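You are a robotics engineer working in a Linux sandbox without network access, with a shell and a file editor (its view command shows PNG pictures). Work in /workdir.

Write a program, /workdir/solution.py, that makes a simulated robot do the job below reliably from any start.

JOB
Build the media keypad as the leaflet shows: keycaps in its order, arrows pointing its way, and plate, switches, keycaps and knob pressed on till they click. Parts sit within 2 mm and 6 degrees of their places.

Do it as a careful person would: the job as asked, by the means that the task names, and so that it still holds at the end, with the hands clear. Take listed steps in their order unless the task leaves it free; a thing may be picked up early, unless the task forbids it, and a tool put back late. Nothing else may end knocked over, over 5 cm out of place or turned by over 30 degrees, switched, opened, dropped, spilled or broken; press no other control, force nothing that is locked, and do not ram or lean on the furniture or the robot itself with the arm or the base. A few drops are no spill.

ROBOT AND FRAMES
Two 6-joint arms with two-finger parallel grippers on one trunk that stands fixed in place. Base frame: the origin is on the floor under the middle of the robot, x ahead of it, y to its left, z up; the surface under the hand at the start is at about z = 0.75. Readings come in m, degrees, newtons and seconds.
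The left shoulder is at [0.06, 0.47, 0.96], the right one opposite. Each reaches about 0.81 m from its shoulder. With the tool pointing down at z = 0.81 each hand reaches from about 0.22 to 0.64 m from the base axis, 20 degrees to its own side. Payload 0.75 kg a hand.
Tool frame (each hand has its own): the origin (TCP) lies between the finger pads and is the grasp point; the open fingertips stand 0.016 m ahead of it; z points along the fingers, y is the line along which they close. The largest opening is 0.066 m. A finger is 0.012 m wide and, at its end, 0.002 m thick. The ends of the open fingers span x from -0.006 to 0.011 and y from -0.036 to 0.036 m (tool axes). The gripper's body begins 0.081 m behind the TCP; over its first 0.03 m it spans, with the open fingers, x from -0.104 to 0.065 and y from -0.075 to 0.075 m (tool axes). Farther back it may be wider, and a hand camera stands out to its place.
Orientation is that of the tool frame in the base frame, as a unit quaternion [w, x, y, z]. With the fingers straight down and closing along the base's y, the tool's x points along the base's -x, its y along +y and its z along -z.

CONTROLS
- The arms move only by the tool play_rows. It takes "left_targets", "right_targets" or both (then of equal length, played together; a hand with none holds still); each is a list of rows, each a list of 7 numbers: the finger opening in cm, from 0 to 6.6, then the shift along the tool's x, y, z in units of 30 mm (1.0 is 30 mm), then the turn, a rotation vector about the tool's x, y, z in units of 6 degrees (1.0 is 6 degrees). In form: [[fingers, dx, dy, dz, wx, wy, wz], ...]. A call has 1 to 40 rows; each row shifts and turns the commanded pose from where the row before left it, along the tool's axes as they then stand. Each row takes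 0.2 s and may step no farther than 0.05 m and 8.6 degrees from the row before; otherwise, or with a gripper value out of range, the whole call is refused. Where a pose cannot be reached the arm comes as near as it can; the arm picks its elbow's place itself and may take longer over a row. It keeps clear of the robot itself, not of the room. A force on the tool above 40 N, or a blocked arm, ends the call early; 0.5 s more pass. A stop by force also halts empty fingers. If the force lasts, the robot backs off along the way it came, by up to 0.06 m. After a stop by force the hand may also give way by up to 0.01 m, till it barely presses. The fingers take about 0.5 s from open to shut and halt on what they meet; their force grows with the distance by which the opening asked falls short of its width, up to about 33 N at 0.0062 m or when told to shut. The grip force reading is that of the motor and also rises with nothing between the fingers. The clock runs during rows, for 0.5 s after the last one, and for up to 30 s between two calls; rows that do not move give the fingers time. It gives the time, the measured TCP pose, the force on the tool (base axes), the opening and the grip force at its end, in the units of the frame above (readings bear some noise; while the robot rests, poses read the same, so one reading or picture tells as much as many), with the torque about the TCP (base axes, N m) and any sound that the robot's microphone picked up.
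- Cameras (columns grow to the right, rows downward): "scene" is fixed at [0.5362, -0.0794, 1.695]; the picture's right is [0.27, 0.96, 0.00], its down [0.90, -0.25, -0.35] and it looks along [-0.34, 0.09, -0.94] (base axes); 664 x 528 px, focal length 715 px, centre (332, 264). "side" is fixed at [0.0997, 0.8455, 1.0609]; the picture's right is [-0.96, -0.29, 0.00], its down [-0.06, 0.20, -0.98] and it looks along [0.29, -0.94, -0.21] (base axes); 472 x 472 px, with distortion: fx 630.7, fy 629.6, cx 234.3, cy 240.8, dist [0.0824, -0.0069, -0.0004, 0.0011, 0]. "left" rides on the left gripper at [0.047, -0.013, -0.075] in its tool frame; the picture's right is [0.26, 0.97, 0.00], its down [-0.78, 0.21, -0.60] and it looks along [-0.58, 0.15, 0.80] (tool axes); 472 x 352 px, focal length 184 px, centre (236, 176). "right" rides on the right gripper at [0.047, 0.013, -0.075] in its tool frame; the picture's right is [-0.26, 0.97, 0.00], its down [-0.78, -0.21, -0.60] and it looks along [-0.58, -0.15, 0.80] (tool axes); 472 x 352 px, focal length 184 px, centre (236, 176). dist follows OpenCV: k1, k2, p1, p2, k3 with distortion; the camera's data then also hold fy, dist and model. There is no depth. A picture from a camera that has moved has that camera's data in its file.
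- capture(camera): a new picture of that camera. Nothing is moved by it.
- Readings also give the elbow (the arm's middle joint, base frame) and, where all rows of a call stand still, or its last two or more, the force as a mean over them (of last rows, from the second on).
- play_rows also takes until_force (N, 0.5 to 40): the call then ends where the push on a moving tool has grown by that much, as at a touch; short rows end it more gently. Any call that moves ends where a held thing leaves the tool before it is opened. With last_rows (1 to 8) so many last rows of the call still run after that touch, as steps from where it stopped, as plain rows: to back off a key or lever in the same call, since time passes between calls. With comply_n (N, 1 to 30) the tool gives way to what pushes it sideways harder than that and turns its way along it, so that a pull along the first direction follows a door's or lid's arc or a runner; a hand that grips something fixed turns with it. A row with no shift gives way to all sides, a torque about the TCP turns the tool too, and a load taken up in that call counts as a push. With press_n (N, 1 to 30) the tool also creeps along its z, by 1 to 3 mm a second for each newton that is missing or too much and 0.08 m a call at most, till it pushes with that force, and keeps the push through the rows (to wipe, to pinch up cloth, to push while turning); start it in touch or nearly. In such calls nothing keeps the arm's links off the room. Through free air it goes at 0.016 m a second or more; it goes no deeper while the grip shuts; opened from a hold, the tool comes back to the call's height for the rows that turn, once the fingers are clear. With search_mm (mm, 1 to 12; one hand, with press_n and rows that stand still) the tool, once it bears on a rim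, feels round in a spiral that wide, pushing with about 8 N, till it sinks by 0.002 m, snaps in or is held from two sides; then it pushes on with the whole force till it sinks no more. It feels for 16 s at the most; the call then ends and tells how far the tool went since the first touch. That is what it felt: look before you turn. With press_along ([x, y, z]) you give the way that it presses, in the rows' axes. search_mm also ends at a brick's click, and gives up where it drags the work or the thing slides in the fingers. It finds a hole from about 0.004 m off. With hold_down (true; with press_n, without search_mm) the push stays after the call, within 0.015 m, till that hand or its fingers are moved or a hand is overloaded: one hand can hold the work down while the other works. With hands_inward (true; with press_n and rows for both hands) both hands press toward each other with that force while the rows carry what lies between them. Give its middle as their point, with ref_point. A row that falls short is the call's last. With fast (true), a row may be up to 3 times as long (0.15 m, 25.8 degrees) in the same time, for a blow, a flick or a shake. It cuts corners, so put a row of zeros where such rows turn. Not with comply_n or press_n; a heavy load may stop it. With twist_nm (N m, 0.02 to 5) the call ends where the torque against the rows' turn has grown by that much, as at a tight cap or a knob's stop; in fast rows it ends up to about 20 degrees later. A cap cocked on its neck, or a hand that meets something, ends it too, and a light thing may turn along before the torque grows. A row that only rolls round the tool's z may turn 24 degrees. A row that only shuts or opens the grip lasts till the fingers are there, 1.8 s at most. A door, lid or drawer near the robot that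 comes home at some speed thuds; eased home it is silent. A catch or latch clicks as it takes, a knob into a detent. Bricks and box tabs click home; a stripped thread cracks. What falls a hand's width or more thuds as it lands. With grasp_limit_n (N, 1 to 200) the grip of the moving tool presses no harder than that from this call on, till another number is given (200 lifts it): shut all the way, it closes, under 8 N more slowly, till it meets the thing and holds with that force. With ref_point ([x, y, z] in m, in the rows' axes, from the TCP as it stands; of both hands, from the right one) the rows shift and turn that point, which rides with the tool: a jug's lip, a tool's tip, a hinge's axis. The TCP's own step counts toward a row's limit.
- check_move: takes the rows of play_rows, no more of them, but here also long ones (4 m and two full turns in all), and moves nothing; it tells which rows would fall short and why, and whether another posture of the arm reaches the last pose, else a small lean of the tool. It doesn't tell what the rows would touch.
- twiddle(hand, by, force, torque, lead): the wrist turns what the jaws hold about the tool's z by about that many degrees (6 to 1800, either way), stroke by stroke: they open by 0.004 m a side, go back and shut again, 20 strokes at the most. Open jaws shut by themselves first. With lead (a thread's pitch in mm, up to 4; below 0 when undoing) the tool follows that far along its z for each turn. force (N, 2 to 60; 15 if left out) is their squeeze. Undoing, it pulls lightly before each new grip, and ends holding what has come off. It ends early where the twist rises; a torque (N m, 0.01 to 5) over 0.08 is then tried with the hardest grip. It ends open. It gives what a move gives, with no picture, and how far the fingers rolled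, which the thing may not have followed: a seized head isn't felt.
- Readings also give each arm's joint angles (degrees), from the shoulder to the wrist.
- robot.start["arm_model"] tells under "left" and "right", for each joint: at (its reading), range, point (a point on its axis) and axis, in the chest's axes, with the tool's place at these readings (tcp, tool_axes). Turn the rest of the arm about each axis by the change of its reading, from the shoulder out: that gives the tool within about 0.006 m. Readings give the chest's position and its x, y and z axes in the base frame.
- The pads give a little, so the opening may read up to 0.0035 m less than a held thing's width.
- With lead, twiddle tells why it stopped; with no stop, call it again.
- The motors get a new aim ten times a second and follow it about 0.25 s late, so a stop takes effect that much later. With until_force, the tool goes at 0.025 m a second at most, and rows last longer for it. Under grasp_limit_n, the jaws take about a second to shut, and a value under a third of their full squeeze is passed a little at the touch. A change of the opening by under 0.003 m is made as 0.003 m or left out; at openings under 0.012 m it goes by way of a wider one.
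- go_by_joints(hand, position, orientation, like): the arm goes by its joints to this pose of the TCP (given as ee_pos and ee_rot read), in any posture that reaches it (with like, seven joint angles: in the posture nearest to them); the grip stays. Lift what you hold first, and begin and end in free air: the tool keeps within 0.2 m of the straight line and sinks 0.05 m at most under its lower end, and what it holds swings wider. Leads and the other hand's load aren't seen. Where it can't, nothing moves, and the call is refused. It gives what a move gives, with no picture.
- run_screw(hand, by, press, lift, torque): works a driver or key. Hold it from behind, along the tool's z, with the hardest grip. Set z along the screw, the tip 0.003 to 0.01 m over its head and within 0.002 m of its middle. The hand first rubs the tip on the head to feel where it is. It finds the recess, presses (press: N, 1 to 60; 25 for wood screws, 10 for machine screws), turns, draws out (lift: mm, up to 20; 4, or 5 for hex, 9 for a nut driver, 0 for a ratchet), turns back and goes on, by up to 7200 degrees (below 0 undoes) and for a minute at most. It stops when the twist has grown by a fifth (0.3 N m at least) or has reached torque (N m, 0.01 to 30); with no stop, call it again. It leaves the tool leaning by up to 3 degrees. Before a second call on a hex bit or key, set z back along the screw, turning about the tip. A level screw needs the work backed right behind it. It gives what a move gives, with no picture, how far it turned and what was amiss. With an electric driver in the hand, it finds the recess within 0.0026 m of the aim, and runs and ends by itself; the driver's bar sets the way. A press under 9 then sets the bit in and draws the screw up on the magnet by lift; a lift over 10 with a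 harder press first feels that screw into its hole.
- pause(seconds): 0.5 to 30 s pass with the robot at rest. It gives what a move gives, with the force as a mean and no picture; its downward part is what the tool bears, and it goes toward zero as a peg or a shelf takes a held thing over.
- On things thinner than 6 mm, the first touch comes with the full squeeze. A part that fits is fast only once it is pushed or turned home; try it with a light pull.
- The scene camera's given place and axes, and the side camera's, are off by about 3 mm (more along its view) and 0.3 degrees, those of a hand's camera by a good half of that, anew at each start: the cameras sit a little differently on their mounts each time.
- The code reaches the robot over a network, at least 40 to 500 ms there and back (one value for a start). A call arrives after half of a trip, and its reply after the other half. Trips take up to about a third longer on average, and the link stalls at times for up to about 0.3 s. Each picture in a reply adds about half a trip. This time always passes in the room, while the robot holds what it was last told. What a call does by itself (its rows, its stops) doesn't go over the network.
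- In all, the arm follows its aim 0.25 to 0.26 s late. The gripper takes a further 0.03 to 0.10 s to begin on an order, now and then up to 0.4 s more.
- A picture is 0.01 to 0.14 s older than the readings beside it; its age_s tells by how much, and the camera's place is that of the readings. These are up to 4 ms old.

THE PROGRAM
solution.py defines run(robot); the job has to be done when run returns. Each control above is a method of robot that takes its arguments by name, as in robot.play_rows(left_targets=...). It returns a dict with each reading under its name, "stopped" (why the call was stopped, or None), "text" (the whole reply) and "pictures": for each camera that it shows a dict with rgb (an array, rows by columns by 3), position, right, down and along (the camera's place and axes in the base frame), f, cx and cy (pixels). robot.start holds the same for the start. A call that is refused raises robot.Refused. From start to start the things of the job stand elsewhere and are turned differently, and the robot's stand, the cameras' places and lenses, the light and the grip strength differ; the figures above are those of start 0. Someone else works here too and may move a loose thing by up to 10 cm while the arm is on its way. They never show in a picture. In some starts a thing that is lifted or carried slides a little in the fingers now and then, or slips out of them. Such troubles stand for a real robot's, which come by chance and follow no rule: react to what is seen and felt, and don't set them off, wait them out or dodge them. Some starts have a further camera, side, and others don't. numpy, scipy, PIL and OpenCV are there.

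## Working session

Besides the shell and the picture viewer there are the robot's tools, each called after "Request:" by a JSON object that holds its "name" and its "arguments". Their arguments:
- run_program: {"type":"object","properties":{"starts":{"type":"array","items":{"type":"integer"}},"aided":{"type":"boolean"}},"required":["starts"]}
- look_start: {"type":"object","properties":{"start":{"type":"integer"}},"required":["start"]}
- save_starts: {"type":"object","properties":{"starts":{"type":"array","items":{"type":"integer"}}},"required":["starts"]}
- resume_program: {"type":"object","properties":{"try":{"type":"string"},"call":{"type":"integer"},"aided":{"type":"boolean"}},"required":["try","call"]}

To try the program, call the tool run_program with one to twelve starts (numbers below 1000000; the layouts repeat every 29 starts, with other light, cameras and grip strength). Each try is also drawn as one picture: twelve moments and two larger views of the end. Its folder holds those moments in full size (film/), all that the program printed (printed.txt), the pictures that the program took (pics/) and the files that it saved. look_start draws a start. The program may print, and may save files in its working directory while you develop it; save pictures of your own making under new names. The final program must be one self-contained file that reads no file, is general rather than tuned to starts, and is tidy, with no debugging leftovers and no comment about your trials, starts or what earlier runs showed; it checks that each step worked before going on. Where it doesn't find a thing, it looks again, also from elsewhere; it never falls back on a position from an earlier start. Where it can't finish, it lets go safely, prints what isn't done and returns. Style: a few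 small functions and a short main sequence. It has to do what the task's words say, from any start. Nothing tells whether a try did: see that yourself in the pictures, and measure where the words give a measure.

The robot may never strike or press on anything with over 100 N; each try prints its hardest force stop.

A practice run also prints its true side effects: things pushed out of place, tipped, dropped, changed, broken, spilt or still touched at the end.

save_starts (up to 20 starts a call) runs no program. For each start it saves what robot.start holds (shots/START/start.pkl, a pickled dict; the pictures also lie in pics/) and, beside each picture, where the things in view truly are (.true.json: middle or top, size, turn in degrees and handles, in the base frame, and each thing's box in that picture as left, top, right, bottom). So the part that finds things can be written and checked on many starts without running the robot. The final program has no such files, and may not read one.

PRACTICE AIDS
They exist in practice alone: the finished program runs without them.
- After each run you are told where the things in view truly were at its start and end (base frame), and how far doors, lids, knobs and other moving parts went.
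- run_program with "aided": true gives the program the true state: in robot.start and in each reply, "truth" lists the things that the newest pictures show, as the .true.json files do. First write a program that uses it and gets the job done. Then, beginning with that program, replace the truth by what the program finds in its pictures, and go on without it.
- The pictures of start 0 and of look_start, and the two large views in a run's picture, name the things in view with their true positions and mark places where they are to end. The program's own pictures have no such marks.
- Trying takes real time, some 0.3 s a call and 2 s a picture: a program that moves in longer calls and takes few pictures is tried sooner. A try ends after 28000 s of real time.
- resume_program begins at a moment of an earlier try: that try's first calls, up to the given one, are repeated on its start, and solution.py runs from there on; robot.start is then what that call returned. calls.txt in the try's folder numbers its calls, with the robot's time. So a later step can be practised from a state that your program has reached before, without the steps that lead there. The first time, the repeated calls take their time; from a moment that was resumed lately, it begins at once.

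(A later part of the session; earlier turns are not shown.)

Request:
{"name": "run_program", "arguments": {"starts": [59,66,227,401,402,403,404,405,406,407,409,410], "aided": true}}

```text
start 59: the program ran to its end; ended at 839 s after 457 calls; force stops 0; side effects: none; picture: runs/066_start59/film.png
truly, at the start (base frame, m): keypad case middle [0.3, 0.072, 0.774], turned -148.0 degrees; keypad circuit board middle [0.386, 0.24, 0.779], turned -89.0 degrees; switch plate middle [0.296, 0.238, 0.771], turned -89.0 degrees; key switch middle [0.407, 0.004, 0.768], turned 7.0 degrees; key switch middle [0.221, -0.102, 0.757], turned -63.0 degrees; key switch middle [0.213, -0.15, 0.757], turned 74.0 degrees; key switch middle [0.338, -0.176, 0.768], turned -44.0 degrees; key switch middle [0.219, -0.195, 0.757], turned 7.0 degrees; keycap middle [0.372, -0.232, 0.765], turned -52.0 degrees; keycap middle [0.28, -0.238, 0.765], turned 123.0 degrees; keycap middle [0.363, -0.08, 0.765], turned 19.0 degrees; keycap middle [0.386, -0.176, 0.765], turned 87.0 degrees; keycap middle [0.43, -0.065, 0.765], turned -160.0 degrees; knurled knob middle [0.36, -0.023, 0.769], turned 42.0 degrees; project board middle [0.345, 0.044, 0.759], turned -89.0 degrees; leaflet middle [0.568, 0.06, 0.883], turned -90.0 degrees
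truly, at the end (base frame, m): keypad case middle [0.292, 0.084, 0.774], turned -150.0 degrees; keypad circuit board middle [0.292, 0.084, 0.79], turned 30.0 degrees; switch plate middle [0.282, 0.412, 0.76], turned -84.0 degrees; key switch middle [0.407, 0.004, 0.768], turned 7.0 degrees; key switch middle [0.221, -0.102, 0.757], turned -63.0 degrees; key switch middle [0.213, -0.15, 0.757], turned 74.0 degrees; key switch middle [0.338, -0.176, 0.768], turned -44.0 degrees; key switch middle [0.219, -0.195, 0.757], turned 7.0 degrees; keycap middle [0.372, -0.232, 0.765], turned -52.0 degrees; keycap middle [0.28, -0.238, 0.765], turned 123.0 degrees; keycap middle [0.363, -0.08, 0.765], turned 19.0 degrees; keycap middle [0.386, -0.176, 0.765], turned 87.0 degrees; keycap middle [0.43, -0.065, 0.765], turned -160.0 degrees; knurled knob middle [0.36, -0.023, 0.769], turned 42.0 degrees; ruler middle [0.258, 0.549, 0.751], turned -92.0 degrees; steel parts dish middle [0.382, 0.459, 0.771], turned 6.0 degrees
#67 dropped circuit board
#159 dropped plate
#195 the plate is not in the left hand as it should be
#251 the circuit board is no longer where it was
#323 the plate is no longer where it was
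#359 the plate is not in the left hand as it should be
#390 the plate is no longer where it was
#419 the plate is no longer where it was
#457 the plate is not in the left hand as it should be
GAVE UP the plate is not in the left hand as it should be
end #457

start 66: the program ran to its end; ended at 334 s after 186 calls; force stops 0; side effects: none; picture: runs/066_start66/film.png
truly, at the start (base frame, m): keypad case middle [0.306, 0.196, 0.774], turned -162.0 degrees; keypad circuit board middle [0.375, 0.35, 0.779], turned -90.0 degrees; switch plate middle [0.285, 0.351, 0.771], turned -90.0 degrees; key switch middle [0.406, 0.105, 0.768], turned -66.0 degrees; key switch middle [0.237, 0.072, 0.768], turned 155.0 degrees; key switch middle [0.323, 0.123, 0.768], turned -108.0 degrees; key switch middle [0.36, -0.121, 0.768], turned -45.0 degrees; key switch middle [0.43, -0.055, 0.768], turned -45.0 degrees; keycap middle [0.359, 0.053, 0.765], turned 158.0 degrees; keycap middle [0.228, -0.092, 0.765], turned -178.0 degrees; keycap middle [0.37, -0.006, 0.765], turned 89.0 degrees; keycap middle [0.411, 0.042, 0.765], turned 180.0 degrees; keycap middle [0.272, 0.126, 0.765], turned 83.0 degrees; knurled knob middle [0.265, -0.136, 0.769], turned 34.0 degrees; project board middle [0.329, 0.156, 0.759], turned -90.0 degrees; leaflet middle [0.568, 0.16, 0.883], turned -90.0 degrees
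truly, at the end (base frame, m): keypad case middle [0.306, 0.196, 0.774], turned -162.0 degrees; keypad circuit board middle [0.306, 0.196, 0.79], turned 18.0 degrees; switch plate middle [0.306, 0.196, 0.784], turned 18.0 degrees; key switch middle [0.406, 0.105, 0.768], turned -66.0 degrees; key switch middle [0.237, 0.072, 0.768], turned 155.0 degrees; key switch middle [0.323, 0.123, 0.768], turned -108.0 degrees; key switch middle [0.36, -0.121, 0.768], turned -45.0 degrees; key switch middle [0.43, -0.055, 0.768], turned -45.0 degrees; keycap middle [0.359, 0.053, 0.765], turned 158.0 degrees; keycap middle [0.228, -0.092, 0.765], turned -178.0 degrees; keycap middle [0.37, -0.006, 0.765], turned 89.0 degrees; keycap middle [0.411, 0.042, 0.765], turned 180.0 degrees; keycap middle [0.272, 0.126, 0.765], turned 83.0 degrees; knurled knob middle [0.265, -0.136, 0.769], turned 34.0 degrees; steel parts dish middle [0.386, 0.551, 0.771], turned 2.0 degrees; ruler middle [0.252, 0.654, 0.751], turned -90.0 degrees
#97 dropped plate
PLATE OK 1
end #186

start 227: the program ran to its end; ended at 307 s after 201 calls; force stops 0; side effects: none; picture: runs/066_start227/film.png
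truly, at the start (base frame, m): keypad case middle [0.439, 0.12, 0.774], turned 12.0 degrees; keypad circuit board middle [0.491, 0.255, 0.779], turned -92.0 degrees; switch plate middle [0.402, 0.258, 0.771], turned -92.0 degrees; key switch middle [0.321, 0.103, 0.758], turned 161.0 degrees; key switch middle [0.421, 0.022, 0.768], turned -138.0 degrees; key switch middle [0.452, -0.153, 0.768], turned 88.0 degrees; key switch middle [0.408, -0.026, 0.768], turned -38.0 degrees; key switch middle [0.349, -0.06, 0.768], turned 107.0 degrees; keycap middle [0.381, 0.038, 0.765], turned -180.0 degrees; keycap middle [0.373, -0.218, 0.765], turned 102.0 degrees; keycap middle [0.404, -0.263, 0.754], turned 55.0 degrees; keycap middle [0.487, -0.134, 0.765], turned 112.0 degrees; keycap middle [0.344, -0.122, 0.765], turned -132.0 degrees; knurled knob middle [0.315, -0.198, 0.76], turned 85.0 degrees; project board middle [0.439, 0.061, 0.759], turned -92.0 degrees; leaflet middle [0.668, 0.06, 0.883], turned -90.0 degrees
truly, at the end (base frame, m): keypad case middle [0.439, 0.119, 0.774], turned 11.0 degrees; keypad circuit board middle [0.439, 0.119, 0.79], turned 12.0 degrees; switch plate middle [0.439, 0.119, 0.784], turned 12.0 degrees; key switch middle [0.321, 0.103, 0.758], turned 161.0 degrees; key switch middle [0.421, 0.022, 0.768], turned -138.0 degrees; key switch middle [0.452, -0.153, 0.768], turned 88.0 degrees; key switch middle [0.408, -0.026, 0.768], turned -38.0 degrees; key switch middle [0.349, -0.06, 0.768], turned 107.0 degrees; keycap middle [0.381, 0.038, 0.765], turned -180.0 degrees; keycap middle [0.373, -0.218, 0.765], turned 102.0 degrees; keycap middle [0.404, -0.263, 0.754], turned 55.0 degrees; keycap middle [0.487, -0.134,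 0.765], turned 112.0 degrees; keycap middle [0.344, -0.122, 0.765], turned -132.0 degrees; knurled knob middle [0.315, -0.198, 0.76], turned 85.0 degrees; ruler middle [0.347, 0.538, 0.751], turned -89.0 degrees; steel parts dish middle [0.48, 0.46, 0.771], turned 0.0 degrees
#102 dropped plate
PLATE OK 1
end #201

start 401: the program ran to its end; ended at 301 s after 184 calls; force stops 1, the hardest at 42 N; side effects: none; picture: runs/066_start401/film.png
truly, at the start (base frame, m): keypad case middle [0.438, 0.12, 0.774], turned 12.0 degrees; keypad circuit board middle [0.491, 0.255, 0.779], turned -92.0 degrees; switch plate middle [0.401, 0.258, 0.771], turned -92.0 degrees; key switch middle [0.321, 0.103, 0.758], turned 161.0 degrees; key switch middle [0.421, 0.022, 0.768], turned -138.0 degrees; key switch middle [0.452, -0.153, 0.768], turned 88.0 degrees; key switch middle [0.408, -0.026, 0.768], turned -38.0 degrees; key switch middle [0.349, -0.06, 0.768], turned 107.0 degrees; keycap middle [0.381, 0.038, 0.765], turned -180.0 degrees; keycap middle [0.373, -0.218, 0.765], turned 102.0 degrees; keycap middle [0.405, -0.263, 0.754], turned 55.0 degrees; keycap middle [0.487, -0.134, 0.765], turned 112.0 degrees; keycap middle [0.344, -0.122, 0.765], turned -132.0 degrees; knurled knob middle [0.315, -0.198, 0.76], turned 85.0 degrees; project board middle [0.439, 0.062, 0.759], turned -92.0 degrees; leaflet middle [0.668, 0.06, 0.883], turned -90.0 degrees
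truly, at the end (base frame, m): keypad case middle [0.438, 0.12, 0.774], turned 12.0 degrees; keypad circuit board middle [0.439, 0.119, 0.79], turned 12.0 degrees; switch plate middle [0.442, 0.118, 0.789], turned 12.0 degrees; key switch middle [0.321, 0.103, 0.758], turned 161.0 degrees; key switch middle [0.421, 0.022, 0.768], turned -138.0 degrees; key switch middle [0.452, -0.153, 0.768], turned 88.0 degrees; key switch middle [0.408, -0.026, 0.768], turned -38.0 degrees; key switch middle [0.349, -0.06, 0.768], turned 107.0 degrees; keycap middle [0.381, 0.038, 0.765], turned -180.0 degrees; keycap middle [0.373, -0.218, 0.765], turned 102.0 degrees; keycap middle [0.405, -0.263, 0.754], turned 55.0 degrees; keycap middle [0.487, -0.134, 0.765], turned 112.0 degrees; keycap middle [0.344, -0.122, 0.765], turned -132.0 degrees; knurled knob middle [0.315, -0.198, 0.76], turned 85.0 degrees; ruler middle [0.347, 0.538, 0.751], turned -89.0 degrees; steel parts dish middle [0.48, 0.46, 0.771], turned 0.0 degrees
#95 dropped plate
PLATE OK 0
end #184

start 402: the program ran to its end; ended at 362 s after 234 calls; force stops 0; side effects: none; picture: runs/066_start402/film.png
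truly, at the start (base frame, m): keypad case middle [0.343, 0.12, 0.774], turned 1.0 degrees; keypad circuit board middle [0.373, 0.252, 0.779], turned -90.0 degrees; switch plate middle [0.283, 0.253, 0.771], turned -90.0 degrees; key switch middle [0.373, -0.215, 0.768], turned 80.0 degrees; key switch middle [0.385, -0.1, 0.768], turned -179.0 degrees; key switch middle [0.305, 0.036, 0.768], turned -61.0 degrees; key switch middle [0.343, -0.052, 0.768], turned -153.0 degrees; key switch middle [0.276, -0.213, 0.768], turned 6.0 degrees; keycap middle [0.253, 0.036, 0.765], turned -142.0 degrees; keycap middle [0.43, -0.259, 0.754], turned -172.0 degrees; keycap middle [0.412, -0.182, 0.765], turned -8.0 degrees; keycap middle [0.415, -0.05, 0.765], turned -129.0 degrees; keycap middle [0.325, -0.263, 0.754], turned -114.0 degrees; knurled knob middle [0.428, -0.102, 0.769], turned -146.0 degrees; project board middle [0.327, 0.057, 0.759], turned -90.0 degrees; precision screwdriver middle [0.583, -0.254, 0.756], turned 3.0 degrees
truly, at the end (base frame, m): keypad case middle [0.343, 0.12, 0.774], turned 1.0 degrees; keypad circuit board middle [0.342, 0.12, 0.79], turned -179.0 degrees; switch plate middle [0.343, 0.12, 0.784], turned -179.0 degrees; key switch middle [0.373, -0.215, 0.768], turned 79.0 degrees; key switch middle [0.385, -0.1, 0.768], turned -179.0 degrees; key switch middle [0.305, 0.036, 0.768], turned -61.0 degrees; key switch middle [0.343, -0.052, 0.768], turned -153.0 degrees; key switch middle [0.276, -0.213, 0.768], turned 6.0 degrees; keycap middle [0.253, 0.036, 0.765], turned -142.0 degrees; keycap middle [0.43, -0.259, 0.754], turned -172.0 degrees; keycap middle [0.412, -0.182, 0.765], turned -8.0 degrees; keycap middle [0.415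, -0.05, 0.765], turned -129.0 degrees; keycap middle [0.325, -0.263, 0.754], turned -114.0 degrees; knurled knob middle [0.428, -0.102, 0.769], turned -146.0 degrees; ruler middle [0.257, 0.556, 0.751], turned -90.0 degrees; steel parts dish middle [0.374, 0.455, 0.771], turned -1.0 degrees
#67 dropped circuit board
#150 dropped plate
PLATE OK 1
end #234

start 403: the program ran to its end; ended at 242 s after 177 calls; force stops 0; side effects: none; picture: runs/066_start403/film.png
truly, at the start (base frame, m): keypad case middle [0.477, 0.254, 0.774], turned 175.0 degrees; keypad circuit board middle [0.535, 0.405, 0.779], turned -90.0 degrees; switch plate middle [0.445, 0.405, 0.771], turned -90.0 degrees; key switch middle [0.531, -0.047, 0.768], turned 80.0 degrees; key switch middle [0.542, 0.084, 0.768], turned 123.0 degrees; key switch middle [0.523, -0.114, 0.757], turned 145.0 degrees; key switch middle [0.503, 0.114, 0.768], turned -52.0 degrees; key switch middle [0.483, 0.154, 0.768], turned -178.0 degrees; keycap middle [0.399, 0.004, 0.765], turned -127.0 degrees; keycap middle [0.521, 0.041, 0.765], turned 29.0 degrees; keycap middle [0.422, 0.167, 0.765], turned 74.0 degrees; keycap middle [0.623, -0.032, 0.754], turned 95.0 degrees; keycap middle [0.59, 0.092, 0.765], turned 25.0 degrees; knurled knob middle [0.465, -0.044, 0.769], turned 178.0 degrees; project board middle [0.49, 0.21, 0.759], turned -90.0 degrees; precision screwdriver middle [0.723, -0.072, 0.756], turned -6.0 degrees
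truly, at the end (base frame, m): keypad case middle [0.477, 0.254, 0.774], turned 175.0 degrees; keypad circuit board middle [0.477, 0.254, 0.79], turned 175.0 degrees; switch plate middle [0.477, 0.254, 0.784], turned 175.0 degrees; key switch middle [0.531, -0.047, 0.768], turned 80.0 degrees; key switch middle [0.542, 0.084, 0.768], turned 123.0 degrees; key switch middle [0.523, -0.114, 0.757], turned 145.0 degrees; key switch middle [0.503, 0.114, 0.768], turned -52.0 degrees; key switch middle [0.483, 0.154, 0.768], turned -178.0 degrees; keycap middle [0.399, 0.004, 0.765], turned -127.0 degrees; keycap middle [0.521, 0.041, 0.765], turned 29.0 degrees; keycap middle [0.422, 0.167, 0.765], turned 74.0 degrees; keycap middle [0.623, -0.032, 0.754], turned 95.0 degrees; keycap middle [0.59, 0.092, 0.765], turned 25.0 degrees; knurled knob middle [0.465, -0.044, 0.769], turned 178.0 degrees; ruler middle [0.394, 0.695, 0.751], turned -91.0 degrees; steel parts dish middle [0.529, 0.604, 0.771], turned 7.0 degrees
#95 the left arm was stopped: stopped in row 5 (left hand): the held thing left the tool; the commanded pose is now the measured one
PLATE OK 1
end #177

start 404: the program ran to its end; ended at 234 s after 190 calls; force stops 0; side effects: none; picture: runs/066_start404/film.png
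truly, at the start (base frame, m): keypad case middle [0.334, 0.139, 0.774], turned -24.0 degrees; keypad circuit board middle [0.376, 0.314, 0.779], turned -91.0 degrees; switch plate middle [0.286, 0.315, 0.771], turned -91.0 degrees; key switch middle [0.242, -0.085, 0.768], turned 143.0 degrees; key switch middle [0.334, -0.118, 0.768], turned 89.0 degrees; key switch middle [0.429, -0.133, 0.768], turned 72.0 degrees; key switch middle [0.396, -0.054, 0.768], turned 82.0 degrees; key switch middle [0.397, -0.211, 0.757], turned -166.0 degrees; keycap middle [0.246, -0.194, 0.754], turned 122.0 degrees; keycap middle [0.298, -0.141, 0.765], turned 39.0 degrees; keycap middle [0.354, 0.055, 0.765], turned 150.0 degrees; keycap middle [0.312, -0.001, 0.765], turned 66.0 degrees; keycap middle [0.237, -0.004, 0.765], turned -11.0 degrees; knurled knob middle [0.411, 0.032, 0.769], turned 47.0 degrees; project board middle [0.329, 0.12, 0.759], turned -91.0 degrees; leaflet middle [0.564, 0.106, 0.883], turned -91.0 degrees
truly, at the end (base frame, m): keypad case middle [0.334, 0.139, 0.774], turned -24.0 degrees; keypad circuit board middle [0.334, 0.139, 0.79], turned -24.0 degrees; switch plate middle [0.334, 0.139, 0.784], turned -24.0 degrees; key switch middle [0.242, -0.085, 0.768], turned 143.0 degrees; key switch middle [0.334, -0.118, 0.768], turned 89.0 degrees; key switch middle [0.429, -0.133, 0.768], turned 72.0 degrees; key switch middle [0.396, -0.054, 0.768], turned 82.0 degrees; key switch middle [0.397, -0.211, 0.757], turned -166.0 degrees; keycap middle [0.246, -0.194, 0.754], turned 122.0 degrees; keycap middle [0.298, -0.141, 0.765], turned 39.0 degrees; keycap middle [0.354, 0.055, 0.765], turned 150.0 degrees; keycap middle [0.312, -0.001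, 0.765], turned 66.0 degrees; keycap middle [0.237, -0.004, 0.765], turned -11.0 degrees; knurled knob middle [0.411, 0.032, 0.769], turned 47.0 degrees; steel parts dish middle [0.376, 0.508, 0.771], turned -2.0 degrees; ruler middle [0.264, 0.645, 0.751], turned -90.0 degrees
#99 dropped plate
PLATE OK 1
end #190

start 405: the program ran to its end; ended at 462 s after 329 calls; force stops 0; side effects: none; picture: runs/066_start405/film.png
truly, at the start (base frame, m): keypad case middle [0.445, 0.21, 0.774], turned -90.0 degrees; keypad circuit board middle [0.435, 0.405, 0.779], turned -90.0 degrees; switch plate middle [0.345, 0.405, 0.771], turned -90.0 degrees; key switch middle [0.3, 0.111, 0.768], turned 109.0 degrees; key switch middle [0.266, -0.018, 0.757], turned 148.0 degrees; key switch middle [0.455, 0.001, 0.768], turned -61.0 degrees; key switch middle [0.392, 0.159, 0.768], turned -14.0 degrees; key switch middle [0.292, 0.035, 0.768], turned 9.0 degrees; keycap middle [0.483, -0.055, 0.765], turned -93.0 degrees; keycap middle [0.51, 0.016, 0.754], turned -13.0 degrees; keycap middle [0.37, 0.118, 0.765], turned 114.0 degrees; keycap middle [0.494, 0.079, 0.765], turned -133.0 degrees; keycap middle [0.339, 0.156, 0.765], turned 82.0 degrees; knurled knob middle [0.396, -0.068, 0.769], turned -27.0 degrees; project board middle [0.39, 0.21, 0.759], turned -90.0 degrees; precision screwdriver middle [0.623, -0.071, 0.756], turned -6.0 degrees
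truly, at the end (base frame, m): keypad case middle [0.445, 0.21, 0.774], turned -90.0 degrees; keypad circuit board middle [0.445, 0.21, 0.79], turned 90.0 degrees; switch plate middle [0.445, 0.21, 0.784], turned 90.0 degrees; key switch middle [0.3, 0.111, 0.768], turned 109.0 degrees; key switch middle [0.266, -0.018, 0.757], turned 148.0 degrees; key switch middle [0.455, 0.001, 0.768], turned -61.0 degrees; key switch middle [0.392, 0.159, 0.768], turned -14.0 degrees; key switch middle [0.292, 0.035, 0.768], turned 9.0 degrees; keycap middle [0.483, -0.055, 0.765], turned -93.0 degrees; keycap middle [0.51, 0.016, 0.754], turned -13.0 degrees; keycap middle [0.37, 0.118, 0.765], turned 114.0 degrees; keycap middle [0.494, 0.079, 0.765], turned -133.0 degrees; keycap middle [0.339, 0.156, 0.765], turned 82.0 degrees; knurled knob middle [0.396, -0.068, 0.769], turned -27.0 degrees; ruler middle [0.3, 0.69, 0.751], turned -87.0 degrees; steel parts dish middle [0.43, 0.61, 0.771], turned 0.0 degrees
#65 dropped circuit board
#156 dropped plate
#202 the circuit board is no longer where it was
PLATE OK 1
end #329

start 406: the program ran to its end; ended at 393 s after 246 calls; force stops 0; side effects: none; picture: runs/066_start406/film.png
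truly, at the start (base frame, m): keypad case middle [0.351, 0.094, 0.774], turned 3.0 degrees; keypad circuit board middle [0.385, 0.255, 0.779], turned -90.0 degrees; switch plate middle [0.295, 0.255, 0.771], turned -90.0 degrees; key switch middle [0.256, -0.157, 0.768], turned -98.0 degrees; key switch middle [0.247, 0.016, 0.768], turned 154.0 degrees; key switch middle [0.226, 0.127, 0.757], turned 175.0 degrees; key switch middle [0.223, -0.247, 0.757], turned 48.0 degrees; key switch middle [0.462, -0.039, 0.757], turned 90.0 degrees; keycap middle [0.415, -0.104, 0.765], turned 30.0 degrees; keycap middle [0.416, -0.053, 0.765], turned -170.0 degrees; keycap middle [0.349, -0.014, 0.765], turned 167.0 degrees; keycap middle [0.436, 0.017, 0.765], turned 20.0 degrees; keycap middle [0.229, -0.044, 0.762], turned -109.0 degrees; knurled knob middle [0.309, -0.234, 0.769], turned -143.0 degrees; project board middle [0.34, 0.06, 0.759], turned -90.0 degrees; leaflet middle [0.568, 0.06, 0.883], turned -90.0 degrees
truly, at the end (base frame, m): keypad case middle [0.351, 0.094, 0.774], turned 3.0 degrees; keypad circuit board middle [0.351, 0.094, 0.79], turned -177.0 degrees; switch plate middle [0.351, 0.094, 0.784], turned -177.0 degrees; key switch middle [0.256, -0.157, 0.768], turned -98.0 degrees; key switch middle [0.247, 0.016, 0.768], turned 154.0 degrees; key switch middle [0.226, 0.127, 0.757], turned 175.0 degrees; key switch middle [0.223, -0.247, 0.757], turned 48.0 degrees; key switch middle [0.462, -0.039, 0.757], turned 90.0 degrees; keycap middle [0.415, -0.104, 0.765], turned 30.0 degrees; keycap middle [0.416, -0.053, 0.765], turned -170.0 degrees; keycap middle [0.349, -0.014, 0.765], turned 167.0 degrees; keycap middle [0.436, 0.017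, 0.765], turned 20.0 degrees; keycap middle [0.212, -0.036, 0.754], turned -107.0 degrees; knurled knob middle [0.309, -0.234, 0.769], turned -143.0 degrees; ruler middle [0.25, 0.538, 0.751], turned -91.0 degrees; steel parts dish middle [0.388, 0.449, 0.771], turned 1.0 degrees
#98 dropped plate
#156 the left arm was stopped: stopped in row 6 (left hand): the held thing left the tool; the commanded pose is now the measured one
PLATE OK 1
end #246

start 407: the program ran to its end; ended at 232 s after 178 calls; force stops 0; side effects: none; picture: runs/066_start407/film.png
truly, at the start (base frame, m): keypad case middle [0.3, 0.072, 0.774], turned -148.0 degrees; keypad circuit board middle [0.385, 0.24, 0.779], turned -89.0 degrees; switch plate middle [0.295, 0.238, 0.771], turned -89.0 degrees; key switch middle [0.407, 0.004, 0.768], turned 7.0 degrees; key switch middle [0.221, -0.102, 0.757], turned -63.0 degrees; key switch middle [0.214, -0.15, 0.757], turned 74.0 degrees; key switch middle [0.338, -0.176, 0.768], turned -44.0 degrees; key switch middle [0.219, -0.195, 0.757], turned 7.0 degrees; keycap middle [0.372, -0.232, 0.765], turned -52.0 degrees; keycap middle [0.28, -0.238, 0.765], turned 123.0 degrees; keycap middle [0.363, -0.08, 0.765], turned 19.0 degrees; keycap middle [0.386, -0.176, 0.765], turned 87.0 degrees; keycap middle [0.43, -0.065, 0.765], turned -160.0 degrees; knurled knob middle [0.36, -0.023, 0.769], turned 42.0 degrees; project board middle [0.345, 0.044, 0.759], turned -89.0 degrees; leaflet middle [0.568, 0.06, 0.883], turned -90.0 degrees
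truly, at the end (base frame, m): keypad case middle [0.301, 0.072, 0.774], turned -148.0 degrees; keypad circuit board middle [0.301, 0.071, 0.79], turned 32.0 degrees; switch plate middle [0.301, 0.072, 0.784], turned 32.0 degrees; key switch middle [0.407, 0.004, 0.768], turned 7.0 degrees; key switch middle [0.221, -0.102, 0.757], turned -63.0 degrees; key switch middle [0.214, -0.15, 0.757], turned 74.0 degrees; key switch middle [0.338, -0.176, 0.768], turned -44.0 degrees; key switch middle [0.219, -0.195, 0.757], turned 7.0 degrees; keycap middle [0.372, -0.232, 0.765], turned -52.0 degrees; keycap middle [0.28, -0.238, 0.765], turned 123.0 degrees; keycap middle [0.363, -0.08, 0.765], turned 19.0 degrees; keycap middle [0.386, -0.176, 0.765], turned 87.0 degrees; keycap middle [0.43, -0.065, 0.765], turned -160.0 degrees; knurled knob middle [0.36, -0.023, 0.769], turned 42.0 degrees; ruler middle [0.26, 0.548, 0.751], turned -91.0 degrees; steel parts dish middle [0.381, 0.459, 0.771], turned 7.0 degrees
#94 dropped plate
PLATE OK 1
end #178

start 409: the program ran to its end; ended at 379 s after 255 calls; force stops 0; side effects: none; picture: runs/066_start409/film.png
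truly, at the start (base frame, m): keypad case middle [0.339, 0.229, 0.774], turned -67.0 degrees; keypad circuit board middle [0.374, 0.41, 0.779], turned -88.0 degrees; switch plate middle [0.284, 0.407, 0.771], turned -88.0 degrees; key switch middle [0.467, -0.04, 0.757], turned -176.0 degrees; key switch middle [0.359, -0.07, 0.768], turned -19.0 degrees; key switch middle [0.419, -0.12, 0.757], turned 163.0 degrees; key switch middle [0.256, -0.113, 0.757], turned -57.0 degrees; key switch middle [0.445, 0.072, 0.768], turned -71.0 degrees; keycap middle [0.366, 0.107, 0.765], turned -8.0 degrees; keycap middle [0.242, 0.08, 0.765], turned -108.0 degrees; keycap middle [0.258, 0.165, 0.765], turned -49.0 degrees; keycap middle [0.253, -0.013, 0.765], turned 115.0 degrees; keycap middle [0.426, 0.031, 0.765], turned -123.0 degrees; knurled knob middle [0.35, 0.061, 0.769], turned 172.0 degrees; leaflet middle [0.568, 0.21, 0.883], turned -90.0 degrees; project board middle [0.336, 0.214, 0.759], turned -88.0 degrees
truly, at the end (base frame, m): keypad case middle [0.339, 0.229, 0.774], turned -67.0 degrees; keypad circuit board middle [0.339, 0.229, 0.79], turned -67.0 degrees; switch plate middle [0.339, 0.229, 0.784], turned -67.0 degrees; key switch middle [0.467, -0.04, 0.757], turned -176.0 degrees; key switch middle [0.359, -0.07, 0.768], turned -19.0 degrees; key switch middle [0.419, -0.12, 0.757], turned 163.0 degrees; key switch middle [0.256, -0.113, 0.757], turned -57.0 degrees; key switch middle [0.445, 0.072, 0.768], turned -71.0 degrees; keycap middle [0.366, 0.107, 0.765], turned -8.0 degrees; keycap middle [0.242, 0.08, 0.765], turned -108.0 degrees; keycap middle [0.258, 0.164, 0.765], turned -49.0 degrees; keycap middle [0.253, -0.013, 0.765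], turned 115.0 degrees; keycap middle [0.426, 0.031, 0.765], turned -123.0 degrees; knurled knob middle [0.35, 0.061, 0.769], turned 172.0 degrees; steel parts dish middle [0.38, 0.61, 0.771], turned 0.0 degrees; ruler middle [0.237, 0.691, 0.751], turned -90.0 degrees
#104 dropped plate
#147 the circuit board is no longer where it was
PLATE OK 1
end #255

start 410: the program ran to its end; ended at 329 s after 215 calls; force stops 0; side effects: none; picture: runs/066_start410/film.png
truly, at the start (base frame, m): keypad case middle [0.408, 0.062, 0.774], turned 32.0 degrees; keypad circuit board middle [0.425, 0.269, 0.779], turned -88.0 degrees; switch plate middle [0.335, 0.265, 0.771], turned -88.0 degrees; key switch middle [0.289, -0.067, 0.768], turned 174.0 degrees; key switch middle [0.312, -0.191, 0.768], turned 168.0 degrees; key switch middle [0.481, -0.1, 0.768], turned 12.0 degrees; key switch middle [0.49, -0.211, 0.768], turned -9.0 degrees; key switch middle [0.498, -0.144, 0.768], turned -90.0 degrees; keycap middle [0.435, -0.038, 0.765], turned 72.0 degrees; keycap middle [0.376, -0.053, 0.765], turned -61.0 degrees; keycap middle [0.417, -0.102, 0.765], turned 46.0 degrees; keycap middle [0.443, -0.247, 0.754], turned 8.0 degrees; keycap middle [0.492, -0.061, 0.765], turned 30.0 degrees; knurled knob middle [0.37, -0.243, 0.76], turned 1.0 degrees; project board middle [0.387, 0.072, 0.759], turned -88.0 degrees; leaflet middle [0.618, 0.06, 0.883], turned -90.0 degrees
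truly, at the end (base frame, m): keypad case middle [0.408, 0.062, 0.774], turned 32.0 degrees; keypad circuit board middle [0.408, 0.062, 0.79], turned -148.0 degrees; switch plate middle [0.408, 0.062, 0.784], turned -148.0 degrees; key switch middle [0.289, -0.067, 0.768], turned 174.0 degrees; key switch middle [0.312, -0.191, 0.768], turned 168.0 degrees; key switch middle [0.481, -0.1, 0.768], turned 12.0 degrees; key switch middle [0.49, -0.211, 0.768], turned -9.0 degrees; key switch middle [0.498, -0.144, 0.768], turned -90.0 degrees; keycap middle [0.435, -0.038, 0.765], turned 72.0 degrees; keycap middle [0.376, -0.053, 0.765], turned -61.0 degrees; keycap middle [0.417, -0.102, 0.765], turned 46.0 degrees; keycap middle [0.443, -0.247, 0.754], turned 8.0 degrees; keycap middle [0.492, -0.061, 0.765], turned 30.0 degrees; knurled knob middle [0.37, -0.243, 0.76], turned 1.0 degrees; ruler middle [0.311, 0.572, 0.751], turned -93.0 degrees; steel parts dish middle [0.43, 0.46, 0.771], turned 0.0 degrees
#96 dropped plate
#126 the left arm was stopped: stopped in row 1 (left hand): the held thing left the tool; the commanded pose is now the measured one
PLATE OK 1
end #215
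```

```bash
cd /workdir; wc -l src/*.py; cat src/l_build.py
```

```text
  122 src/a_base.py
  167 src/b_shapes.py
  135 src/c_view.py
  188 src/d_arm.py
   70 src/e_room.py
   84 src/f_bench.py
   34 src/g_cal.py
  152 src/h_parts.py
  176 src/i_bench.py
  132 src/j_plan.py
  165 src/k_handle.py
  378 src/l_build.py
 1803 total
# ---------------------------------------------------------------- moving the long parts

CIRCUIT_SEAT, PLATE_SEAT, PLATE_REST, PIN_TOP = 19.2, 20.6, 21.5, 25
KEY_TWINS = shift(KEY_X[:, None, None] * MM * X) @ HALF_TURNS @ shift(-KEY_X[2] * MM * X)     # moves that lay key on key
ASIDE = np.array([(0, 0)] * 5 + [(size * x, size * y) for size in (0.8, 1.6) for x, y in ((1, 0), (-1, 0), (0, 1), (0, -1))]) * MM


def lower(arm, goal, entry):
    """Lowers the held part, which meets its counterpart `entry` mm above the goal; gives how many mm above it stays."""
    arm.settle(raised(goal, entry + 2.5), -Z)
    for height in np.linspace(entry - 2, -1, 2 if entry < 8 else 4):
        arm.slide(raised(goal, height), 1.5 * MM)
        above = (arm.pose - goal)[2, 3] / MM
        if above > height + 5:
            break
    return above


def look_along(bench, part, tool, height):
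    """A picture of the whole length of a long part, with the hand turned as `tool` is if that can be."""
    arm, level = bench.use(bench.left), flat(*carry(part.pose, np.median(part.edges[:, 2]) * Z), yaw_of(part.pose))
    offsets, faults = np.array([[-38, 25], [-18, 40], [2, 10]]), np.array([[0, 8], [4, 10], [8, 16]])     # along it and across
    poses = np.array([level @ QUARTER_TURNS[i] @ gripping(height, x=x[i % 2]) for x in offsets for i in range(4)])
    arm.grip, relief = 62 * MM, bench.relief()
    costs = effort(arm, poses, relief, arm.grip) - 20 * poses[:, :3, 0] @ tool[:3, 0] + np.tile(faults, 2).ravel()
    if costs.min() == np.inf:
        raise Trouble(f"the left hand cannot get over the {part.name}")
    travel(arm, poses[np.argmin(costs)], relief)
    return arm.look()


def measure_big(bench, part, tool):
    view = look_along(bench, part, tool, 30)
    (pose, quality), (_, reversed_quality) = [locate(view, part.edges, guess, (3, 3, 1, 0.3, 0.6, 1)) for guess in part.pose @ HALF_TURNS]
    if quality < max(0.3, reversed_quality - 0.08):
        part.lost = True
        raise Trouble(f"the {part.name} is no longer where it was")
    part.pose = pose


def fit_leaning(bench, part, guess, eye):
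    """Looks closely at a part whose height and tilt a view from afar left open; gives how well it fits, and its pose."""
    part.pose, ray = guess, eye - guess[:3, 3]
    view = look_along(bench, part, guess, 50)
    height, roll, pitch = np.mgrid[-5:26:5, -15:16:15, -12:13:4].reshape(3, -1)
    guesses = shift(np.outer(height, ray / ray[2] * MM)) @ guess @ turn(np.c_[roll, pitch, 0 * roll] * DEG) @ HALF_TURNS[:, None]
    for _ in range(2):
        fits = [refine([view], part.edges, each, (2, 2, 2, 5, 2, 1.5)) for each in guesses.reshape(-1, 4, 4)]
        pose, quality = max(fits, key=lambda fit: fit[1])
        guesses = pose @ KEY_TWINS
    return quality + 0.3 * part.painted(view, part.paint_in(view, bench.board), pose), pose


def find_big(bench, part):
    """Finds a long part that fell or was moved: roughly from afar, then with the hand camera."""
    fits = [(0, part.pose)]
    for view in overviews(bench, [bench.left]):
        for guess in bench.spot_big(view, part):
            with suppress(Trouble):
                fits.append(fit_leaning(bench, part, guess, view.pose[:3, 3]))
            score, part.pose = max(fits, key=lambda fit: fit[0])
            if score > 0.8 - 0.05 * len(fits):
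                part.lost = False
                return
    raise Trouble(f"the {part.name} is not to be found")


def measure_held_big(arm):
    """Brings the pose of the held long part up to date; it may have swung about the fingertips."""
    arm.check_hold()
    view, fits = arm.look(), []
    for swing in (0, -6, 6, -12, 12, -18, 18, -25, 25):
        guess = arm.pose @ shift(FINGERTIP) @ about(Y, swing * DEG) @ shift(-FINGERTIP) @ arm.held
        pose, quality = locate(view, arm.part.edges, guess, (2.5, 1, 1.5, 1, 2, 1))
        fits.append((quality - 0.05 * bool(swing), pose))
        if quality > 0.45:
            break
    arm.held = inv(arm.pose) @ max(fits, key=lambda fit: fit[0])[1]


def lay_down(bench, part, place, entry=6):
    """Lays the held long part on the place, trying again a little aside where it catches."""
    arm = bench.left
    travel(arm, raised(place @ inv(arm.held), 25), bench.relief(without=part))
    for aside in ASIDE:
        arm.slide(raised(place @ inv(arm.held), entry + 7))
        measure_held_big(arm)
        goal = place @ shift([*aside, 0]) @ inv(arm.held)
        if lower(arm, goal, entry) < entry / 2 + 0.5:
            break
    arm.release()
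    part.pose, part.lost = place, False
    arm.slide(backed(goal, 35))


def choose_big_grasp(bench, part, places, by_handle, off_middle):
    """The least cost of taking a long part to one of the places; that place's number; the grasp, its width and middle."""
    arm, steps = bench.left, np.arange(-2, 3)
    x, width, hold = part.handle if by_handle else (0, part.width, part.hold)
    if by_handle:
        grasps = shift(x * MM * X) @ QUARTER_TURNS[1::2] @ gripping(hold, 10 * steps[:, None] * DEG)
    else:
        grasps = HALF_TURNS @ shift(15 * steps[:, None, None] * MM * X) @ gripping(hold)
    grasps = grasps.reshape(-1, 4, 4)
    costs = effort(arm, raised(part.pose @ grasps, 5), bench.relief(without=part), (width + 12) * MM).clip(0, 99)
    costs += strain(arm, part.pose @ grasps) + (np.repeat(steps, 2) - off_middle * np.sign(-grasps[:, 0, 0])) ** 2
    costs = costs + strain(arm, places[:, None] @ grasps)
    place, grasp = np.unravel_index(np.argmin(costs), costs.shape)
    return costs.min(), place, grasps[grasp], width, np.array([x, 0, hold + 2]) * MM


def take_big(bench, part, places, base=None, by_handle=(False,), off_middle=0):
    """Lifts a long part for the handiest of these places, which lie on the part `base` if one is given; gives that place."""
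    arm, frame = bench.left, lambda: base.pose if base else np.eye(4)
    options = [choose_big_grasp(bench, part, frame() @ places, way, off_middle) for way in by_handle]
    cost, number, grasp, width, middle = min(options, key=lambda option: option[0])
    place = places[number]
    if cost == np.inf:
        part.lost = True
        raise Trouble(f"the left hand cannot get at the {part.name}")
    if base:
        measure_big(bench, base, base.pose @ place @ grasp)
    measure_big(bench, part, part.pose @ grasp)
    arm.grip, goal = (width + 12) * MM, part.pose @ grasp
    arm.shunned.append(goal)
    travel(arm, backed(goal, APPROACH), bench.relief())
    arm.slide(backed(goal, 16))
    arm.settle(backed(goal, 10), goal[:3, 2], MM)
    arm.slide(goal, 3 * MM)
    part.lost = True
    arm.take(part, part.pose, width, middle)
    arm.slide(raised(arm.pose, 40))
    return frame() @ place


def too_far(bench, poses):
    """By how many mm the keypad at these poses would lie beyond where the left hand works well."""
    return np.maximum(gap(carry(poses, at_height(oblong(110, 1), 0)), bench.left.shoulder).max(-1) / MM - 520, 0)


def handy_places(bench):
    """A clear place for the keypad within good reach, either way round, and as near as may be to where it is."""
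    pose = bench.keypad.pose
    x, y, yaw = np.mgrid[-200:100:8, -70:71:8, 0:180:15].reshape(3, -1)
    places = np.vstack([[flat(*pose[:2, 3], MAT_Z, yaw_of(pose))], bench.board @ shift(np.c_[x, y, 0 * x] * MM) @ about(Z, yaw * DEG)])
    body = carry(places, at_height(np.vstack([along_outline(oblong(160, y), 8) for y in (1, 24, 46)]), 1))
    room = bench.relief(without=bench.keypad).room(body)
    costs = too_far(bench, places) / 5 + 16 * np.exp(-room / 3) + gap(places[:, :3, 3], pose[:3, 3]) / (50 * MM)
    costs[1:] += 999 * ((room < 2) | (off_board(bench.board, body).max(1) > 0))[1:]
    return places[np.argmin(costs)] @ HALF_TURNS


def draw_keypad_near(bench):
    keypad = bench.keypad
    if too_far(bench, keypad.pose) > 40:
        places = handy_places(bench)
        if too_far(bench, places[0]) < too_far(bench, keypad.pose) - 10:
            lay_down(bench, keypad, take_big(bench, keypad, places))


def tip_off(bench, off_middle):
    """Tilts the keypad to both sides, low over the mat, so that whatever lies loose on it slides off."""
    arm, keypad = bench.left, bench.keypad
    place = take_big(bench, keypad, handy_places(bench), off_middle=off_middle)
    relief = bench.relief(without=keypad)
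    x, y, height, yaw = np.mgrid[-200:201:25, -20:21:20, 70:101:15, 0:360:30].reshape(4, -1)
    spots = carry(bench.board, np.c_[x, y, height] * MM)
    apart = gap(spots[:, None], carry(place, keypad.corners)).min(1) / MM
    for side in (-1, 1):
        points = np.vstack([hand_points(arm.width), carry(arm.held, keypad.corners)])
        poses = pointing_down(spots, yaw * DEG) @ about(X, side * np.array([[0], [25], [50], [70]]) * DEG)
        q = arm.joints_for(poses)
        able = ((q > LOWEST + np.array([0, 0, 32, 0, 30, 0]) * DEG) & (q < HIGHEST) & (abs(q - q[0]) < 2)).all((0, 2))
        able[able] = (relief.room(carry(raised(poses[1:, able], -12), points)) >= 3).all(0)
        best = np.argmax(999 * able + np.minimum(apart, 110) - height - abs(x) / 5 - abs(y) / 2)
        if able[best]:
            travel(arm, poses[0, best], relief)
            arm.play(arm.aim_for(q[[1, 2, 3, 3, 3, 3, 3, 3, 2, 1, 0], best]))
            measure_held_big(arm)
    lay_down(bench, keypad, place)
    bench.survey()


def back_on_stands(bench, part):
    if not part.on_stands():
        by_handle = (True, False) if part.hold > 0 else (True,)       # a thin part's sides give no hold on the mat
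        lay_down(bench, part, take_big(bench, part, part.home @ HALF_TURNS, by_handle=by_handle))


def put_on_pins(bench, part, base, places, entry):
    """Takes the part from its stands and lays it over the case's pins, at one of these places on the base."""
    place = take_big(bench, part, places, base)
    lay_down(bench, part, place, entry)
    measure_big(bench, part, bench.left.pose)
    if not part.lies_at(place):
        raise Trouble(f"the {part.name} does not lie on its pins")


# ---------------------------------------------------------------- building the keypad

def push_till_click(arm, most, clicks):
    """Pushes down with up to about `most` newtons till more than `clicks` were heard; gives the lowest z of the tool."""
    rest, levels = arm.joints, [arm.pose[2, 3]]
    with suppress(Stopped):
        for force in range(14, most + 1, 6):
            if arm.clicks == clicks and np.ptp(levels) < 7 * MM:
                arm.push(rest, force, 3)
                levels.append(arm.pose[2, 3])
    arm.push(rest, 0)
    return min(levels)


def press_on(arm, top, width):
    """Presses this spot home with the fingertips this far apart; tells whether it clicked or else is firm at its height."""
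    poses, clicks = top @ HALF_TURNS @ gripping(0), arm.clicks
    goal = poses[np.argmin(abs(arm.joints_for(poses) - arm.joints).max(1))]
    arm.slide(raised(goal, 14))
    arm.set_grip(width * MM)
    arm.settle(raised(goal, 7), -Z)
    arm.slide(goal, 2 * MM)
    lowest = push_till_click(arm, 56, clicks)
    arm.slide(raised(goal, 20))
    return arm.clicks > clicks or -2 * MM < goal[2, 3] - lowest < 3 * MM


def lifted(edges, height, x=0):
    return edges + np.pad([x * MM, 0, height * MM], (0, 10))


def fit_circuit_board(bench):
    back_on_stands(bench, bench.circuit)
    draw_keypad_near(bench)
    put_on_pins(bench, bench.circuit, bench.keypad, raised(HALF_TURNS, CIRCUIT_SEAT), PIN_TOP - CIRCUIT_SEAT)


def fit_plate(bench):
    arm, (plate, circuit, keypad) = bench.left, bench.big
    if not arm.clicks:
        back_on_stands(bench, plate)
        measure_big(bench, circuit, arm.pose)
        if not circuit.lies_at(raised(keypad.pose @ HALF_TURNS, CIRCUIT_SEAT)):
            fit_circuit_board(bench)
        put_on_pins(bench, plate, circuit, raised(HALF_TURNS[:1], PLATE_REST - CIRCUIT_SEAT), PIN_TOP - PLATE_REST)
        if not press_on(arm, raised(plate.pose, 5), 28):
            raise Trouble("the plate did not click")
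    keypad.name, keypad.pose, keypad.edges = "keypad", raised(plate.pose, -PLATE_REST), lifted(PLATE_EDGES, PLATE_SEAT)
    keypad.blocks += [(oblong(160, 46), PLATE_SEAT + 5), (disc(16, KNOB_X), CIRCUIT_SEAT + 20)]
    bench.big = [keypad]


def look_at_seat(bench, seat, give):
    """Measures the held part and the keypad in one picture; gives the keypad's pose, whose height may `give` so many mm."""
    arm, keypad = bench.left, bench.keypad
    view = arm.look()
    measure_held(arm, view)
    view.hide(carry(inv(arm.true_mount()) @ arm.held, arm.part.corners))
    pose, quality = locate(view, keypad.edges, keypad.pose, (2, 2, give, 0.4, 0.4, 1), keypad.pose @ seat)
    if quality < 0.25:
        keypad.lost = True
        raise Trouble("the keypad is no longer where it was")
    return pose


def line_up(bench, seat, goal):
    """Holds the part over its seat and looks at both; gives a better goal for the tool."""
    arm = bench.left
    arm.slide(raised(goal, arm.part.entry + 6))
    bench.keypad.pose = look_at_seat(bench, seat, 0.5)
    for tool in seated_tools(bench, seat):
        if tool[:3, 0] @ goal[:3, 0] > 0.8:
            return tool
    raise Trouble(f"the {arm.part.name} has turned in the fingers")


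def has_entered(bench, seat, leeway):
    """Whether a picture shows the held part near enough to its seat to be pushed home."""
    arm = bench.left
    x, y, z = (inv(look_at_seat(bench, seat, 2) @ seat) @ arm.pose @ arm.held)[:3, 3] / MM
    return np.hypot(x, y) + max(z, 0) < arm.part.play + leeway


def insert(bench, seat, goal):
    """Pushes the held part into its seat till it clicks, trying again a little aside where it catches."""
    arm, keypad, kind = bench.left, bench.keypad, bench.left.part
    travel(arm, raised(goal, kind.entry + 20), bench.relief(without=keypad))
    for tried, aside in enumerate(ASIDE):
        goal, clicks = line_up(bench, seat, goal), arm.clicks
        lower(arm, shift(rotate(keypad.pose, np.r_[aside, 0])) @ goal, kind.entry)
        if arm.clicks > clicks or has_entered(bench, seat, tried / 4):
            push_till_click(arm, 32, clicks)
            if arm.clicks > clicks or has_entered(bench, seat, tried / 4 + 0.3):
                break
    else:
        raise Trouble(f"the {kind.name} would not go in")
    arm.release()
    arm.slide(raised(goal, 22))
    if arm.clicks == clicks and not press_on(arm, raised(keypad.pose @ seat, kind.top), kind.width - 10):
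        raise Trouble(f"the {kind.name} did not click")


def put_right(bench, kind, seat):
    """Clears the keypad of loose parts. If one has stayed in the seat, presses it home; tells whether one has."""
    arm, keypad = bench.left, bench.keypad
    bench.tips += 1
    tip_off(bench, np.sign(seat[0, 3]) * (-1) ** bench.tips)
    measure_big(bench, keypad, keypad.pose @ gripping(0))
    return press_on(arm, raised(keypad.pose @ seat, kind.top), kind.width - 10)


def fit_small(bench, kind, x):
    keypad, seat = bench.keypad, shift(np.array([x, 0, kind.seat]) * MM)
    draw_keypad_near(bench)
    try:
        if bench.wary:
            find(bench, kind, sum(KEY_X >= x) if kind is SWITCH else 1)
        bench.wary = False
        insert(bench, seat, fetch(bench, kind, seat))
    except Missing:
        if not put_right(bench, kind, seat):
            raise
    own = lifted(kind.edges, kind.seat, x)
    covered = (abs(keypad.edges[:, :2] / MM - [x, 0]) < kind.width / 2 + 0.5).all(1)
    keypad.edges = np.vstack([keypad.edges[~covered], own[own[:, 2] > (PLATE_SEAT + 5.1) * MM]])
    keypad.blocks.append((oblong(kind.width, x=x), kind.seat + kind.corners[:, 2].max() / MM))


# ---------------------------------------------------------------- the whole job

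def free_hands(bench):
    """Lifts both hands clear and puts down what they hold."""
    for arm in bench.arms:
        if arm.part and not arm.holds():
            arm.release()
        arm.slide(raised(arm.pose, 30))
        if isinstance(arm.part, Big):
            lay_down(bench, arm.part, arm.part.pose)
        elif arm.part:
            set_down(bench, arm)


def recover(bench):
    bench.wary = True
    free_hands(bench)
    for part in bench.big:
        if part.lost:
            find_big(bench, part)
    bench.survey()


def attempt(bench, step, arguments, tries=8):
    """Does the step; after any trouble it frees the hands, looks at everything anew and tries again."""
    for tried in range(1, tries + 1):
        try:
            if tried > 1 and step is not Bench.get_ready:
                recover(bench)
            return step(bench, *arguments)
        except Trouble:
            if tried == tries:
                raise


def run(robot):
    bench = Bench(robot)
    steps = [("finding the parts", Bench.get_ready), ("the circuit board", fit_circuit_board), ("the plate", fit_plate)]
    steps += [(f"switch {number}", fit_small, SWITCH, x) for number, x in enumerate(KEY_X, 1)]
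    steps += [(f"the {kind.name}", fit_small, kind, x) for kind, x in zip(KEYCAPS + [KNOB], [*KEY_X, KNOB_X])]
    for done, (_, step, *arguments) in enumerate(steps):
        try:
            attempt(bench, step, arguments)
        except Trouble as trouble:
            print(f"Stopped, as {trouble}. Not done:", ", ".join(name for name, *_ in steps[done:]))
            if not done:
                return
            with suppress(Trouble):
                free_hands(bench)
            break
    with suppress(Trouble):
        bench.park(*bench.arms)
```

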